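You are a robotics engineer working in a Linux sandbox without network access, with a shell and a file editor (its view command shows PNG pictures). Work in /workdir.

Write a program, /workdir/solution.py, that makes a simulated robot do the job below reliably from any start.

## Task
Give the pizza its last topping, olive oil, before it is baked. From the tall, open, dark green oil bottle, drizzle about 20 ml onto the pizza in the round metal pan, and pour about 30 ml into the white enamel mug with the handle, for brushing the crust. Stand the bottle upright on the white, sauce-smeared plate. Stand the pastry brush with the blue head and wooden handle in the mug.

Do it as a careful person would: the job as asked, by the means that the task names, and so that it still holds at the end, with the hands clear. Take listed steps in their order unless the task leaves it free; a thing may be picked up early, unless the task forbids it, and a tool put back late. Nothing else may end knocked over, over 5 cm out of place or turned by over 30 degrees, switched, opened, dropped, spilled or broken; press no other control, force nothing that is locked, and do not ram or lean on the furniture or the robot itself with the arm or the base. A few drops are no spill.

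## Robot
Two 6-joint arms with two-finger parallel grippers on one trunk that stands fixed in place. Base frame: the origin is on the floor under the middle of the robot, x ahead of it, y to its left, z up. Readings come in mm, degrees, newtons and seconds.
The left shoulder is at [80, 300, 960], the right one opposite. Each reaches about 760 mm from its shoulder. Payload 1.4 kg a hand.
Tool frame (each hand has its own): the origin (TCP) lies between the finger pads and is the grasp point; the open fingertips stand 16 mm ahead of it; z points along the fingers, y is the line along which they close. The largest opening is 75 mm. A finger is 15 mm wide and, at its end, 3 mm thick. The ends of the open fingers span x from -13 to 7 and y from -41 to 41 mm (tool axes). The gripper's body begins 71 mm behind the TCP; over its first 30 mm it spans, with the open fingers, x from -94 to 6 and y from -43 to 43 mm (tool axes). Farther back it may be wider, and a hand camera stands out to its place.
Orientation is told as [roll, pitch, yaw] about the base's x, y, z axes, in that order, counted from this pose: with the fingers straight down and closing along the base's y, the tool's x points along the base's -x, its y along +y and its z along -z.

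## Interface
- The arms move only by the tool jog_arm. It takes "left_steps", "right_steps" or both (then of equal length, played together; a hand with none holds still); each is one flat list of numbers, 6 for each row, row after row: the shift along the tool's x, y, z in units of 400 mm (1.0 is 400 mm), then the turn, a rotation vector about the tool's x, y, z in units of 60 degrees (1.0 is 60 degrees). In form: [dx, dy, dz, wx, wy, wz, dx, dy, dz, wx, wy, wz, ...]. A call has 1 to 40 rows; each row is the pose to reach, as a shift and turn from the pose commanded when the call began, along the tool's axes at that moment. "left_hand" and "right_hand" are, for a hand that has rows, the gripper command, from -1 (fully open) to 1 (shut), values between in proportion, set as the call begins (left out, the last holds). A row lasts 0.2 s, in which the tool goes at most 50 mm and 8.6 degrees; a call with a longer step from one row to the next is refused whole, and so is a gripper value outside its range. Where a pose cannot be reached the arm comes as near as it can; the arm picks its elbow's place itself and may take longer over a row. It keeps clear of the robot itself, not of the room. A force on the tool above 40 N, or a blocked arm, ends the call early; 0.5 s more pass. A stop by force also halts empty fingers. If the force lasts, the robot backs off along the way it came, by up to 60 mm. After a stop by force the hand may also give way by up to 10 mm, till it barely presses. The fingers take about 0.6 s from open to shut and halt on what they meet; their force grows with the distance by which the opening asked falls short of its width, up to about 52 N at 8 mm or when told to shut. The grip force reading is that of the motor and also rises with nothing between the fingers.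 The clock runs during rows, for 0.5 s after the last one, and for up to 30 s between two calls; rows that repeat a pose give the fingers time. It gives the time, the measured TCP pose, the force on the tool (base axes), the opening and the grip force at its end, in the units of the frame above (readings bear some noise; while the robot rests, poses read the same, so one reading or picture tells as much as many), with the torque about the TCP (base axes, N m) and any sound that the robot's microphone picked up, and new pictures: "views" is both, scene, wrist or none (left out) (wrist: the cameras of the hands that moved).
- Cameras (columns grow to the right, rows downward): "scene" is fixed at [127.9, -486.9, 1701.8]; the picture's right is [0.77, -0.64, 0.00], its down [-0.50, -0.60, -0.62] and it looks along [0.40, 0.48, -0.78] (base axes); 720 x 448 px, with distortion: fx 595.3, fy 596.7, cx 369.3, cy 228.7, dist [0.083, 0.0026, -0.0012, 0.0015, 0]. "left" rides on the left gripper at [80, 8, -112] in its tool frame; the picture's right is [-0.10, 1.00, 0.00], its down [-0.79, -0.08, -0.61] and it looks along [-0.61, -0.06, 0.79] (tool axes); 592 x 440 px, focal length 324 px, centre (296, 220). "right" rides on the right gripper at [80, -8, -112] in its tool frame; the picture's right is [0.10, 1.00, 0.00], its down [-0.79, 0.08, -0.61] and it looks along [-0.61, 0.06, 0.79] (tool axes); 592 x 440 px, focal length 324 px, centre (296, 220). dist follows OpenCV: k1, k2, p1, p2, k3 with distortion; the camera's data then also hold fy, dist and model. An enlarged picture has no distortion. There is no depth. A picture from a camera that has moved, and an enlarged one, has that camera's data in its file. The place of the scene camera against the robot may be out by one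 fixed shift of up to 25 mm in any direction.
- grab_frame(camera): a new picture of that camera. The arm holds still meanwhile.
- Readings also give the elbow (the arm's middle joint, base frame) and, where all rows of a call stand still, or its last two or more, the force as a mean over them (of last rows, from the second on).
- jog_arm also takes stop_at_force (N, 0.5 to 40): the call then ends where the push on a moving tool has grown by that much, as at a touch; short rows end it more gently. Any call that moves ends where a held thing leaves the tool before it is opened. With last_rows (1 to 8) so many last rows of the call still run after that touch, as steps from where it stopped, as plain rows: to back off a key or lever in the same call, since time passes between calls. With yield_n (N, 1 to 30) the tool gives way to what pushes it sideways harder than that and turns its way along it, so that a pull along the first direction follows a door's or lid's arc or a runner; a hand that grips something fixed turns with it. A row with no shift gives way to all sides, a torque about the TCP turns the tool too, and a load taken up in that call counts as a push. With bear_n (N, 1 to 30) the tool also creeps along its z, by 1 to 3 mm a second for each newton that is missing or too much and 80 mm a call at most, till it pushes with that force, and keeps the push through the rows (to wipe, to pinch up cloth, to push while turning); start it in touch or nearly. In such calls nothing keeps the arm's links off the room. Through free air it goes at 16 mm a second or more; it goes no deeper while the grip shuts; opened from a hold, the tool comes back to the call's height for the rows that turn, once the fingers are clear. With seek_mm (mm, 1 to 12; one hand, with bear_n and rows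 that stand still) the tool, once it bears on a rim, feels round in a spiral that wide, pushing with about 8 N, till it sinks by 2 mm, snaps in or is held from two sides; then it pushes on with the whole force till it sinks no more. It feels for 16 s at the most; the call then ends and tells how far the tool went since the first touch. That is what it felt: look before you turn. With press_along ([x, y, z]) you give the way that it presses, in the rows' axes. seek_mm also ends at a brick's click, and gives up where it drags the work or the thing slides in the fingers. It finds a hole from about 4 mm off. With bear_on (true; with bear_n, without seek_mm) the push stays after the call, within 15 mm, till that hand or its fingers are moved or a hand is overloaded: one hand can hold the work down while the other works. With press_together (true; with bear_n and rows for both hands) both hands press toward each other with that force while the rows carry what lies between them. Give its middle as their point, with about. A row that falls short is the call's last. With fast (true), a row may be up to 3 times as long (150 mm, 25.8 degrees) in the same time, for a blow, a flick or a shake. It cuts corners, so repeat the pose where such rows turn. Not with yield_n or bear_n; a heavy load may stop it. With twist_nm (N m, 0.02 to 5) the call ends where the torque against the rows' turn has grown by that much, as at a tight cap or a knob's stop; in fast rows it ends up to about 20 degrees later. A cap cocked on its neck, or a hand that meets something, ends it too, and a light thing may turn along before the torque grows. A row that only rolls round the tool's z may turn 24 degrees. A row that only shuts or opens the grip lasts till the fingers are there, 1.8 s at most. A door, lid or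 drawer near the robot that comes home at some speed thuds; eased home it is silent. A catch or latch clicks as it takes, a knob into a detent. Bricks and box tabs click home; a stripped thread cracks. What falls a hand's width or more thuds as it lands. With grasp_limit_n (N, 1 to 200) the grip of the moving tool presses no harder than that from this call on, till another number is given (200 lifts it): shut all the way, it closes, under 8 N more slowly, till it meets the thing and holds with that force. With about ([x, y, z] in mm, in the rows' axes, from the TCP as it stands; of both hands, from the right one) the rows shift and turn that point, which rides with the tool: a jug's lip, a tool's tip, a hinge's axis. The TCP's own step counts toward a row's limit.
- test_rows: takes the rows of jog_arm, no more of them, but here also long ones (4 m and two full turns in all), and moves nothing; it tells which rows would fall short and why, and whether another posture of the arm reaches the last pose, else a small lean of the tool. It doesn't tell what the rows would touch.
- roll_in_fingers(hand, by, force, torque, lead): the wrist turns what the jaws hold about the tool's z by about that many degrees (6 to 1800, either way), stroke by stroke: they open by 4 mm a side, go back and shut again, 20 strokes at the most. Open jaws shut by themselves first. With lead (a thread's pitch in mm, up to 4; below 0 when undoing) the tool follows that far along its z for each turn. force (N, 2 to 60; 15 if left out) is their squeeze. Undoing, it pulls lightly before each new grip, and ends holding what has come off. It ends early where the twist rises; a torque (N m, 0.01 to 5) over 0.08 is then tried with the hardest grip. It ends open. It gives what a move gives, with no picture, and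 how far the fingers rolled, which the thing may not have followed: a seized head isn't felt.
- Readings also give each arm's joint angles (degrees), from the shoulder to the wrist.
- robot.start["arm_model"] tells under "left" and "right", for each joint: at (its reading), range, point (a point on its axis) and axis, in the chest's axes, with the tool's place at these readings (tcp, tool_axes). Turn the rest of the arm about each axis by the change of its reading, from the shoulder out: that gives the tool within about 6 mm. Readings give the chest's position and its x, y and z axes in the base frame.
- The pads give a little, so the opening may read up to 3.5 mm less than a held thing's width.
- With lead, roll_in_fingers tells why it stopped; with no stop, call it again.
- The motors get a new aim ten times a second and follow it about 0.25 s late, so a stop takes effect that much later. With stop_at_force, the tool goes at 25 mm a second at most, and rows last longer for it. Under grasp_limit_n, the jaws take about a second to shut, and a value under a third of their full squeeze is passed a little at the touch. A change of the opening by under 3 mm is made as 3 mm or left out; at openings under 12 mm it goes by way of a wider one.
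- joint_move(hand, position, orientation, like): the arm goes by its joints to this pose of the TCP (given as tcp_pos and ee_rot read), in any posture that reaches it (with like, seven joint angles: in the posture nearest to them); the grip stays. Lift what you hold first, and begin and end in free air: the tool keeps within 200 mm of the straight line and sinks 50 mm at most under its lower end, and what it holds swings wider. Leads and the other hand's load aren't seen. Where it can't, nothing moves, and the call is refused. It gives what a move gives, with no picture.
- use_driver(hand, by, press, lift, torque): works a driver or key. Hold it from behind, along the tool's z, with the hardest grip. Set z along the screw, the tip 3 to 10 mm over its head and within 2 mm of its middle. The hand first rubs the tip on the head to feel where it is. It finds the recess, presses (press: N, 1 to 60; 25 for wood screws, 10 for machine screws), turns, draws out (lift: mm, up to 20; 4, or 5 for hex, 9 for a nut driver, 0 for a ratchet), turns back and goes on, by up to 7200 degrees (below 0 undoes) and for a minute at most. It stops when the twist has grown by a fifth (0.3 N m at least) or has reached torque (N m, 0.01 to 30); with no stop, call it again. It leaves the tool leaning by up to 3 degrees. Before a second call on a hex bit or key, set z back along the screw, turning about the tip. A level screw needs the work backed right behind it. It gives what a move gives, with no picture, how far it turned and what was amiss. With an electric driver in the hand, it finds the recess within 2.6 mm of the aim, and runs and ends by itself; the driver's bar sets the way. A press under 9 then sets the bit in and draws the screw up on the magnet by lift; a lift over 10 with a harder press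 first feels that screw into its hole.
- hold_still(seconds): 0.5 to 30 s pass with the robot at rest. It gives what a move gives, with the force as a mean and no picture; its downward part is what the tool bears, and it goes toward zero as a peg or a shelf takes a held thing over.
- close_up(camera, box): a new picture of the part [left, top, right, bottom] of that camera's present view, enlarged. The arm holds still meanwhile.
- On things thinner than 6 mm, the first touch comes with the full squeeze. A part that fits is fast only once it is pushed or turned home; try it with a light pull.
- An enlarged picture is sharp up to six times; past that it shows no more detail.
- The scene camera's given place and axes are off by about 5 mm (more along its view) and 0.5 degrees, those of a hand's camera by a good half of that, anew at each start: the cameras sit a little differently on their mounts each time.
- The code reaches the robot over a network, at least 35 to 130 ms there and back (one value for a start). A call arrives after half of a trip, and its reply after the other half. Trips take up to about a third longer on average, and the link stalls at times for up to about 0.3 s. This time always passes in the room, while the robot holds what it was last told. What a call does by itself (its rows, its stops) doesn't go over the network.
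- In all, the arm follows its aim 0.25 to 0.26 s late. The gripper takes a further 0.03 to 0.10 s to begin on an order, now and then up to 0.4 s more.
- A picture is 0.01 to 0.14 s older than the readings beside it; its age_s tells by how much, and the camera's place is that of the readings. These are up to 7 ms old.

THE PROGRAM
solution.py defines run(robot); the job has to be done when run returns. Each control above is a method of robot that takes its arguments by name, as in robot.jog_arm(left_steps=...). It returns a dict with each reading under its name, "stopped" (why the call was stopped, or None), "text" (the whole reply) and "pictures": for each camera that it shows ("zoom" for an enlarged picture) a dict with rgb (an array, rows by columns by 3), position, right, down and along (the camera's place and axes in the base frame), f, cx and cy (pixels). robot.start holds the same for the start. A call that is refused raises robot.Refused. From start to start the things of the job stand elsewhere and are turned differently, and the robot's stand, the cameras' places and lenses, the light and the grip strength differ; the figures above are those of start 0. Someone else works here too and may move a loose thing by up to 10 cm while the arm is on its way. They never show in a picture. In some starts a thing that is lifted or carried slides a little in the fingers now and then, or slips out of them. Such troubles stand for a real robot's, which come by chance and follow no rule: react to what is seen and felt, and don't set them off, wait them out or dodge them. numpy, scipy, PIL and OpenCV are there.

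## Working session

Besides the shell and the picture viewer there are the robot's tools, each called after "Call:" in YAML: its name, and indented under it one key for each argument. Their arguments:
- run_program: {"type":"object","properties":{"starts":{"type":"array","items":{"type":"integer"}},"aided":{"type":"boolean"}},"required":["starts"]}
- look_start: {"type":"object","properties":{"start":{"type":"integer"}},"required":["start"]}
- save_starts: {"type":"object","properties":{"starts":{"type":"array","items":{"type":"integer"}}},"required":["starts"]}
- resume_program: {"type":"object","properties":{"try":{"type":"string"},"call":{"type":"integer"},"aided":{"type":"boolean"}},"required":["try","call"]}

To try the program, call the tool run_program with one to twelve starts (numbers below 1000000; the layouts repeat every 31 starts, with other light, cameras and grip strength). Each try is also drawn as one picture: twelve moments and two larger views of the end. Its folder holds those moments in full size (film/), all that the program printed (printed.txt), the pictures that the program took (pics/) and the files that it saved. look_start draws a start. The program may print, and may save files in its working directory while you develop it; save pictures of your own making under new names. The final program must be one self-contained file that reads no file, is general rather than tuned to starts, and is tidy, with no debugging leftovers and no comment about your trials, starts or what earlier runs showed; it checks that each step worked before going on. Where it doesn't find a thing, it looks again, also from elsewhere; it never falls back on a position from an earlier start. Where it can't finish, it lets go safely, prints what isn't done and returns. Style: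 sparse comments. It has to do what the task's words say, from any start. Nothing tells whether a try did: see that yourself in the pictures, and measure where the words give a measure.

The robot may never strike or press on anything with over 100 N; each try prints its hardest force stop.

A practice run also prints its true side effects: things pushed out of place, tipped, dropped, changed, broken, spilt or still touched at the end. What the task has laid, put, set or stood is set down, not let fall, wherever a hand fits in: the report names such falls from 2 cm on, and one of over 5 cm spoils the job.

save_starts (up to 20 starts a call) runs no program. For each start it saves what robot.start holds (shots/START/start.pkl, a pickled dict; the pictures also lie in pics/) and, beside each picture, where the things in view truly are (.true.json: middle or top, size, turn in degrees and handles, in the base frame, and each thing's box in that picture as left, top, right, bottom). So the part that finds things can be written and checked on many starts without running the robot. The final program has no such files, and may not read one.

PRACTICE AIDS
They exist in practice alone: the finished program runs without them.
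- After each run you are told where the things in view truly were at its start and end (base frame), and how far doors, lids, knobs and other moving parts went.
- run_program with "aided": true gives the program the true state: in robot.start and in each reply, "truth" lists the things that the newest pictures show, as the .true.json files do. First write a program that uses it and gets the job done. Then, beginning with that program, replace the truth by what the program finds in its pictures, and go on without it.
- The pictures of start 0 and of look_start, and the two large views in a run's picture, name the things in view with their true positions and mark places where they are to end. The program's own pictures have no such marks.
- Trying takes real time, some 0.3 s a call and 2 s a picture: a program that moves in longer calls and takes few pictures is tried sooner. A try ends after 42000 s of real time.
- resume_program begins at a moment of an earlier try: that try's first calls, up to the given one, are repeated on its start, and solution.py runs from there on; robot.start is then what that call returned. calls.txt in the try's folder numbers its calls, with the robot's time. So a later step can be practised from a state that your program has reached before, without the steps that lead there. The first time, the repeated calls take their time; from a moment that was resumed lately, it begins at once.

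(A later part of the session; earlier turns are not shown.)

```bash
cd /workdir; cat src/carry.py
```

```text
# For what is carried: its spheres, its weight and the height of its centre; its outline.
LOADS = {"bottle": (BOTTLE_BALLS, 8.9, 108.0), "brush": (BRUSH_BALLS, 0.0, 0.0)}
OUTLINES = {"bottle": np.vstack([ring(np.zeros(3), 16.0 * k, 6 * k + 1) for k in range(4)]),
            "brush": np.array([[u, v, 0.0] for u in range(-110, 111, 10) for v in range(-24, 25, 12)])}
# For each part that is gripped: the fingers' opening beside it, and its least and greatest width.
BODY, NECK = (75.0, 55.0, 65.0), (75.0, 20.0, 34.0)
HANDLE, SHANK, HEAD = (44.0, 8.0, 24.0), (52.0, 8.0, 40.0), (66.0, 14.0, 50.0)


class Carrier(Bench):
    """Takes, carries and sets down one thing at a time."""

    def __init__(self, robot):
        super().__init__(robot)
        self.holder, self.load, self.opening, self.missing = None, None, None, None
        # The load's pose in the tool, where it came from, the steps to its grip, and its true frame in the one used for these.
        self.inside, self.home, self.steps, self.frame = None, None, None, None

    @staticmethod
    def touch_down(arm, T, width):
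        """Sink from this pose till the fingertips stand on the table, and again once they are nearly shut."""
        poses = (shifted(-depth * UP) @ T for depth in np.arange(8.0, 45.0, 6.0))
        arm.sink(poses)
        arm.open(width)
        arm.sink(poses)

    def pick(self, arm, name, steps, part, face=np.eye(4)):
        """Go in through the steps and shut the fingers; True if they hold the thing by that part."""
        self.opening, least, most = part
        if not self.reach(arm, name, steps, self.opening):
            return False
        if name == "brush":
            self.touch_down(arm, self.at[name] @ steps[-1], (least + most) / 2.0 + 10.0)
        arm.open(0.0, rows=6)
        if not least < arm.gap < most:
            arm.open(self.opening)
            self.withdraw(arm, steps_at(self.at[name], steps))
            self.locate(name)
            return False
        self.holder, self.load, self.home, self.frame = arm, name, self.at.pop(name) @ face, inv(face)
        self.steps = steps_at(self.frame, steps)
        self.inside, arm.width = inv(self.steps[-1]), arm.gap
        arm.hold(self.inside, *LOADS[name])
        return True

    def lift(self, by):
        arm = self.holder
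        arm.aim = arm.joints()
        arm.glide(shifted(by * UP) @ arm.pose_at(arm.aim), speed=0.25, ease=6)
        if self.load == "bottle":
            arm.weigh()

    def set_down(self, out):
        """Lower the load by feel to the last of these tool poses, hand its weight over, let go and leave along them."""
        arm, T, weight = self.holder, out[-1], self.holder.weight
        arm.settle()
        start = arm.pose_at(arm.aim)
        aside, height = (start - T)[:3, 3] * [1, 1, 0], start[2, 3] - T[2, 3]
        touched = arm.sink(shifted(aside * np.interp(z, [CARRY, max(height, CARRY + 1.0)], [0.0, 1.0]) + z * UP) @ T
                           for z in np.arange(height - 8.0, min(height, 0.0) - 50.0, -8.0))
        if touched:
            arm.weight = 0.0
            arm.glide(shifted(-arm.miss()[2] * UP) @ arm.pose_at(arm.aim), speed=0.2, ease=8)
        if not touched or arm.miss()[2] > 12.0:
            arm.weight = weight
            arm.glide(start, speed=0.4, ease=6)
            raise Failure(f"found nothing under the {self.load}")
        self.release(arm.tool(), (T @ self.inside)[2, 3])
        arm.relax()
        arm.follow([arm.aim], rest=1)
        arm.open(self.opening, rows=5)
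        self.withdraw(arm, out)

    def release(self, T, height):
        """Count the load as standing free at this height under the tool pose."""
        now = T @ self.inside @ shifted(inv(self.inside)[2, 3] * UP) @ self.frame
        self.at[self.load] = standing([*now[:2, 3], height, heading_of(now[:, 0])])
        self.holder.unload()
        self.holder = None

    def let_down(self):
        """Set the load down right under where it hangs."""
        T = self.holder.pose_at(self.holder.aim)
        T = shifted((self.home - T @ self.inside)[2, 3] * UP) @ T
        self.set_down(steps_at(T @ inv(self.steps[-1]), self.steps))

    def free_places(self, name, start, moves):
        """(cost, pose) of places for a thing, by the clutter under its outline where it did not lie at the start."""
        outline, posts = OUTLINES[name], self.posts(name)[:, :3]
        if name == "bottle":
            posts = np.vstack([posts, np.c_[apply(self.at["brush"], BRUSH_BALLS[:, :3])[:, :2], BRUSH_BALLS[:, 3]]])
        for dx, dy, turn in moves:
            goal = shifted([dx, dy, 0.0]) @ start @ standing([0, 0, 0, turn])
            points = apply(goal, outline)
            new = np.linalg.norm(points[:, None] - apply(start, outline), axis=2).min(1) > 8.0
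            room = np.linalg.norm(points[:, None, :2] - posts[:, :2], axis=2) - posts[:, 2]
            if (room.min(1) > np.where(new, 0.0, -14.0)).all():
                yield 1.5 * (self.clutter(points) * new).mean() + math.hypot(dx, dy) / 500.0 + abs(turn) / 600.0, goal

    def shift(self, name, moves, grips, part, benefit):
        """Move a thing that lies badly for its use to a better place; False if there is none."""
        start, options = self.at[name], []
        places = list(self.free_places(name, start, moves))
        for arm in self.arms:
            space = self.low_space(arm, name, part[0] if name == "brush" else None)
            usable = [(cost, steps) for cost, steps in grips if ease(space, steps_at(start, steps)) > 0.0]
            for cost, goal in places if usable else ():
                carry = functools.cache(functools.partial(lambda *what: choose(carry_options(*what)), space, start, goal, usable))
                rate = lambda enough, carry=carry, goal=goal: min(worth(carry()), benefit(goal)) if worth(carry()) > enough else -1.0
                options.append((cost, rate, (arm, carry, goal)))
        best = choose(options)
        if best:
            arm, carry, goal = best[1]
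            if self.pick(arm, name, carry()[1], part):
                self.lift(CARRY)
                arm.glide(shifted(CARRY * UP) @ goal @ self.steps[-1], speed=0.3)
                self.set_down(steps_at(goal, self.steps))
                if name == "brush":
                    self.locate(name)
        return bool(best)

    def put_back(self):
        """Leave the load where it was taken, or near there if something has come in the way."""
        arm = self.holder
        for name in list(self.at):
            if np.linalg.norm((self.at[name] - self.home)[:2, 3]) < (335.0 if name == "pan" else 240.0):
                self.locate(name)
        space = self.low_space(arm, None, self.opening if self.load == "brush" else None)
        moves = itertools.product(range(-90, 91, 30), range(-120, 121, 30), range(-40, 41, 20))
        options = [(cost, *landing(space, stand, self.inside, self.steps))
                   for cost, stand in self.free_places(self.load, self.home, moves)]
        best = choose(options)
        if not best and self.load == "bottle":
            best = choose(plate_options(space, self.at["plate"][:3, 3], self.inside))
        if not best:
            raise Failure(f"no free place for the {self.load}")
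        down, out = best[1]
        self.travel(self.other(arm), REST)
        self.travel(arm, arm.solve(down[0])[0])
        arm.glide(down[1], speed=0.4)
        self.set_down(out)

    def hover(self, name, plan):
        """Bring the load to the first of the tool poses that plan() chooses, with the other camera on the vessel.

        Gives the vessel's pose for which the choice was made, and the choice."""
        arm = self.holder
        for _ in range(4):
            planned, best = self.at[name], plan()
            if not best:
                raise Failure(f"the {name} is out of reach")
            poses = best[1][0]
            sides = [heading_of(poses[0][:, 1]) + turn for turn in (0.0, 180.0)]
            goals = [arm.solve(T)[0] for T in poses]
            if not any(self.meet(arm, goals, self.sight(name), *view) for view in (
                    (*SIGHTS[name][1:], (sides, 40.0)), ((45.0, 14.0), (480.0, 90.0), None))):
                raise Failure(f"no view of the {name}")
            if self.still_there(name, [self.other(arm)], planned):
                return planned, best[1]
            if self.lost:
                self.locate(name)
        raise Failure(f"the {name} does not stay in its place")

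    def back_off(self, arm):
        """Leave the things on the table: upward with a load, else back along the fingers."""
        T, (back, up) = arm.pose_at(arm.aim), (0.0, 100.0) if arm is self.holder else (80.0, 25.0)
        if arm.spheres(arm.aim)[:, 2].min() < self.table + 200.0 or self.space(arm).room(arm.aim) < 0.0:
            paths = (arm.line(T, shifted(part * up * UP) @ T @ shifted(-part * back * UP)) for part in (1.0, 0.6, 0.3))
            arm.follow(next(filter(None, paths), [arm.aim]), speed=0.4)

    def rest(self):
        for arm in sorted(self.arms, key=lambda arm: -arm.told[2, 3]):
            self.travel(arm, REST)

    def recover(self):
        """After a mishap: empty the hands safely, rest the arms and find again what was lost."""
        self.mishaps += 1
        if self.table is None:
            return
        if self.holder:
            arm, self.missing = self.holder, self.load
            if arm.gap < EMPTY:
                self.release(arm.tool(), self.home[2, 3])
                arm.follow([arm.aim], ease=4)
            else:
                if arm.gap < arm.width - 10.0 and self.load == "bottle":
                    self.inside = self.inside @ shifted((GRIP_HEIGHT - NECK_HEIGHT) * UP)
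                    arm.hold(self.inside, *LOADS["bottle"])
                arm.width = arm.gap
                T, taken = arm.tool(), self.home @ self.steps[-1]
                if (T @ self.inside)[2, 3] < self.table + 40.0 or np.linalg.norm((T - taken)[:2, 3]) + 2.0 * angle(T, taken) < 40.0:
                    self.let_down()
                else:
                    self.back_off(arm)
                    self.put_back()
        for arm in self.arms:
            arm.open(min(75.0, arm.gap + HANDLE[0]))
            self.back_off(arm)
            arm.open(75.0)
        self.rest()
        if self.missing:
            self.locate(self.missing)
            self.missing = None
```

```bash
cd /workdir; cat lg.sh; ls -d */024* 024* tries/024* 2>/dev/null; f=$(ls -d tries/024*81*/printed.txt */024*/*81*/printed.txt 2>/dev/null | head -1); echo $f; grep -E "STROKE|^measure|Trouble|Not done|pan:|mug:" $f | cut -c1-170 | head -150
```

```text
#!/bin/bash
# lg.sh run pattern
for d in /workdir/runs/$1_start*; do echo == ${d##*/}; grep -E "$2" $d/log.txt | sed "s/np.float64//g;s/array//g;s/np\.//g;s/[()',]//g;s/  */ /g" | cut -c1-${3:-150}; done
runs/024_start81
runs/024_start82
runs/024_start86
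runs/024_start88
runs/024_start91
runs/024_start93
```

```bash
cd /workdir; cat src/arm.py | sed -n 1,231p
```

```text
FRICTION = np.array([0.15, 0.55, 0.5, 0.45, 0.4, 0.3])
STIFFNESS = np.array([80.0, 80.0, 80.0, 13.0, 14.0, 14.0])
FLEX = np.array([0.0, 0.09, 0.06, 0.5, 0.5, 0.5])
EMPTY, NOTHING = 5.0, np.zeros((0, 4))
FOCAL, WIDTH, HEIGHT = 324.4, 592, 440
FINGERS = np.array([[45, 340], [190, 160], [228, 160], [228, 300], [365, 300], [365, 160], [400, 160],
                    [560, 320], [592, 440], [0, 440]], float)
# The corners of a finger in the tool's frame, with y counted from its pad.
FINGER = np.array([[x, y, z] for z, low, high, thick in ((19, -10, 4, 4), (0, -17, 8, 8), (-71, -75, 8, 24))
                   for x in (low, high) for y in (0, thick)], float)


class Failure(Exception):
    pass


def sample(image, uv):
    flat = uv.reshape(-1, 1, 2).astype(np.float32)
    parts = [cv2.remap(image, flat[i:i + 30000], None, cv2.INTER_LINEAR) for i in range(0, len(flat), 30000)]
    return np.concatenate(parts).reshape(uv.shape[:-1] + image.shape[2:])


class View:
    """A hand camera's picture with its corrected pose T."""

    def __init__(self, arm, picture):
        self.arm, self.q = arm, arm.read.copy()
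        self.rgb, self.f = np.asarray(picture["rgb"]), float(picture["f"])
        self.centre = np.array([picture["cx"], picture["cy"]], float) - 0.5
        u, _, v = np.linalg.svd(np.array([picture["right"], picture["down"], picture["along"]], float).T)
        self.told = pose(u @ v, picture["position"])
        self.T = arm.camera(self.q, self.told, arm.error)
        self.log = np.log(self.rgb.astype(np.float32) + 12.0)
        self.fields, self.free = {}, np.zeros(self.rgb.shape[:2], np.float32)
        self.free[3:-3, 3:-3] = 1.0
        outline = (FINGERS - [WIDTH / 2, HEIGHT / 2]) * self.f / FOCAL + self.centre
        cv2.fillPoly(self.free, [outline.astype(np.int32)], 0.0)

    def project(self, points):
        c = apply(inv(self.T), points)
        return np.where(c[..., 2:] > 20.0, c[..., :2] / np.maximum(c[..., 2:], 20.0) * self.f + self.centre, -9999.0)

    def hide(self, spheres, depth):
        """Leave out what spheres nearer than this depth cover."""
        for uv, z, r in zip(self.project(spheres[:, :3]), apply(inv(self.T), spheres[:, :3])[:, 2], spheres[:, 3]):
            if 60.0 < z < depth and abs(uv).max() < 5000.0:
                cv2.circle(self.free, (int(uv[0]), int(uv[1])), int(r * self.f / z), 0.0, -1)

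    def hide_finger(self, T, gap):
        """Leave out the nearer finger of a hand at the pose T."""
        corners = (FINGER + [0.0, gap / 2.0, 0.0]) * [1.0, np.sign(apply(inv(T), self.T[:3, 3])[1]), 1.0]
        cv2.fillConvexPoly(self.free, cv2.convexHull(self.project(apply(T, corners)).astype(np.int32)), 0.0)


class Arm:
    """Moves one soft arm along true joint angles, making up for offsets, friction and load."""

    def __init__(self, robot, hand):
        self.robot, self.hand = robot, hand
        self.take(robot.start)
        self.sent, self.ordered = self.told, self.read.copy()
        # Six joint offsets, the camera's turn and shift on its mount, the shift of the arm's base.
        self.error = np.zeros(15)
        self.weight, self.centre, self.held, self.width = 0.0, np.zeros(3), NOTHING, 0.0
        self.lead, self.trim, self.barred = np.zeros(6), np.zeros(6), []
        self.aim = self.joints()
        self.mount = inv(self.told) @ View(self, robot.start["pictures"][hand]).told

    def take(self, reply):
        get = lambda name: np.array(reply[f"{self.hand}_{name}"], float)
        self.told = pose(Rotation.from_euler("xyz", get("ee_rot"), degrees=True).as_matrix() @ DOWN, get("tcp_pos"))
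        self.read, self.gap, self.clock = np.delete(get("joint angles"), 2), float(get("finger_gap")), reply["clock"]

    def hold(self, inside, shape, weight, centre):
        self.weight, self.centre = weight, apply(inside, centre * UP)
        self.held = np.c_[apply(inside, shape[:, :3]), shape[:, 3]]

    def unload(self):
        self.weight, self.held, self.width = 0.0, NOTHING, 0.0

    def weigh(self):
        """Take the load from how far the joints sag."""
        give = levers(self.hand, self.aim, apply(fk(self.hand, self.aim), self.centre)) / STIFFNESS
        self.weight = max(0.0, float(np.radians(self.ordered - self.lead - self.read) @ give / (give @ give)))
        self.trim = np.zeros(6)

    def burden(self, q):
        """Torques with which the load pulls at the joints."""
        if not self.weight:
            return np.zeros(6)
        return -self.weight * levers(self.hand, q, apply(fk(self.hand, q), self.centre))

    def offsets(self, q, error):
        own = -9.0 * levers(self.hand, q, apply(fk(self.hand, q), [-44.0, 0.0, -120.0]))
        return error[:6] + FLEX * own

    def correction(self, q, error):
        return shifted(error[12:]) @ fk(self.hand, q + self.offsets(q, error)) @ inv(fk(self.hand, q))

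    def camera(self, q, told, error):
        return self.correction(q, error) @ told @ pose(turned(error[6:9]), error[9:12])

    def joints(self):
        return self.read + self.offsets(self.read, self.error)

    def tool(self):
        return self.correction(self.read, self.error) @ self.told

    def pose_at(self, q):
        return shifted(self.error[12:]) @ fk(self.hand, q)

    def motors(self, q):
        return q - self.offsets(q, self.error) - np.degrees(self.burden(q) / STIFFNESS)

    def solve(self, T):
        """True joint angles for a tool pose, and the degrees that the motors have to spare."""
        q, stretch = ik(self.hand, shifted(-self.error[12:]) @ T)
        room = min(spare(q - self.error[:6]), 0.6 * stretch)
        return q, min(room, spare(self.motors(q))) if room > -9.0 else room

    def spheres(self, q, gap=None):
        own = balls(self.hand, q, self.gap if gap is None else gap)
        both = np.vstack([np.c_[apply(fk(self.hand, q), self.held[:, :3]), self.held[:, 3]], own]) if len(self.held) else own
        return both + [*self.error[12:], 0.0]

    def ghost(self, q):
        """The arm where it is told to be; by that the robot judges whether its arms would meet."""
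        return balls(self.hand, self.motors(q), self.gap)

    def send(self, orders, **options):
        poses = [fk(self.hand, np.clip(q, LIMITS[:, 0], LIMITS[:, 1])) for q in orders]
        steps = []
        for T in poses:
            D = inv(self.sent) @ T
            steps += [*(D[:3, 3] / 400.0), *(rotvec(D[:3, :3]) / 60.0)]
        reply = self.robot.jog_arm(**{f"{self.hand}_steps": [float(v) for v in steps]}, **options)
        self.take(reply)
        self.sent, self.ordered = poses[-1], orders[-1]
        if reply["stopped"] or "out of reach" in reply["text"]:
            self.barred += [self.joints()] * ("would meet" in reply["text"])
            self.anchor()
            raise Failure(f"the {self.hand} arm was halted: {reply['stopped'] or 'a pose is out of reach'}")
        if self.gap < 0.6 * self.width:
            raise Failure(f"the {self.hand} hand has lost its hold")

    def relax(self):
        """Aim at where the arm is, so that it strains against nothing."""
        self.aim, self.lead, self.trim = self.joints(), np.zeros(6), np.zeros(6)

    def anchor(self):
        """Make the commanded pose known again after a stop."""
        self.relax()
        self.weight *= self.gap > EMPTY
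        self.sent, self.ordered = self.told, self.read
        q = np.clip(self.motors(self.aim), LIMITS[:, 0], LIMITS[:, 1])
        T = fk(self.hand, q)
        angles = Rotation.from_matrix(T[:3, :3] @ DOWN).as_euler("xyz", degrees=True)
        with contextlib.suppress(self.robot.Refused):
            self.take(self.robot.joint_move(hand=self.hand, position=T[:3, 3].tolist(), orientation=angles.tolist(),
                                            like=np.insert(q, 2, 0.0).tolist()))
            self.sent, self.ordered = T, q

    def follow(self, path, speed=1.0, ease=3, rest=0):
        """Go through the joint waypoints; at speed 1 a row is 30 mm or 5 degrees."""
        dense = np.array([self.aim] + [q for a, b in zip([self.aim, *path], path) for q in between(a, b, 2.0)])
        poses = [fk(self.hand, q) for q in dense]
        cost = [max(np.linalg.norm(b[:3, 3] - a[:3, 3]) / 30.0, angle(a, b) / 5.0) for a, b in zip(poses, poses[1:])]
        time = np.r_[0.0, np.cumsum(np.maximum(cost, abs(np.diff(dense, axis=0)).max(1) / 7.0 + 1e-9))] / speed
        stops = np.linspace(0.0, time[-1], int(time[-1]) + 2)[1:]
        self.play(np.array([np.interp(stops, time, column) for column in dense.T]).T, ease, rest)

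    def play(self, rows, ease=2, rest=0):
        """Go through joint angles that lie a row apart, smoothed over ease rows."""
        for part in np.array_split(rows, len(rows) // (40 - ease - rest) + 1):
            orders = [self.ordered] * (ease - 1)
            for q in part:
                self.lead = np.clip(self.lead + 3.0 * (q - self.aim), -FRICTION, FRICTION)
                self.trim = self.trim * math.exp(-abs(q - self.aim).max() / 40.0)
                self.aim = q
                orders.append(self.motors(q) + self.lead + self.trim)
            orders += [orders[-1]] * (ease - 1 + rest)
            self.send([np.mean(orders[i:i + ease], axis=0) for i in range(len(orders) - ease + 1)])

    def line(self, start, end):
        """Joint waypoints on a straight line between two tool poses, or None."""
        turn = rotvec(start[:3, :3].T @ end[:3, :3])
        count = int(max(np.linalg.norm(end[:3, 3] - start[:3, 3]) / 20.0, np.linalg.norm(turn) / 8.0)) + 1
        path = [self.solve(pose(start[:3, :3] @ turned(turn * t), start[:3, 3] * (1 - t) + end[:3, 3] * t))
                for t in np.arange(1, count + 1) / count]
        return [q for q, _ in path] if min(room for _, room in path) > -9.0 else None

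    def glide(self, T, **options):
        path = self.line(self.pose_at(self.aim), T)
        if path is None:
            raise Failure(f"the {self.hand} arm cannot reach {T[:3, 3].round()}")
        self.follow(path, **options)

    def miss(self):
        return self.pose_at(self.aim)[:3, 3] - self.tool()[:3, 3]

    def settle(self, within=1.5, tries=4):
        for _ in range(tries):
            off = self.aim - self.joints()
            if np.linalg.norm(self.miss()) < within and abs(off).max() < within / 2.0:
                break
            self.trim = np.clip(self.trim + 0.9 * off * (abs(off) > 0.08), -4.0, 4.0)
            self.follow([self.aim], ease=2)

    def sink(self, poses):
        """Go down through the poses till something bears the tool; tells whether it does."""
        for T in poses:
            before, step = self.tool()[2, 3], self.pose_at(self.aim)[2, 3] - T[2, 3]
            self.glide(T, speed=0.2, ease=2)
            if before - self.tool()[2, 3] < step / 3.0 and self.miss()[2] < -9.0:
                return True
        return False

    def open(self, width, rows=4):
        self.send([self.ordered] * rows, **{f"{self.hand}_hand": 1.0 - 2.0 * width / 75.0})

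    def look(self, point=None, zoom=1.0):
        if zoom <= 1.0:
            return View(self, self.robot.grab_frame(camera=self.hand)["pictures"][self.hand])
        c = apply(inv(self.camera(self.read, self.told @ self.mount, self.error)), point)
        size = np.array([WIDTH, HEIGHT])
        half = np.round(size / 2.0 / zoom)
        middle = np.clip(np.round(c[:2] / c[2] * FOCAL + size / 2.0), half, size - half)
        box = [int(v) for v in (*(middle - half), *(middle + half))]
        return View(self, self.robot.close_up(camera=self.hand, box=box)["pictures"]["zoom"])
```

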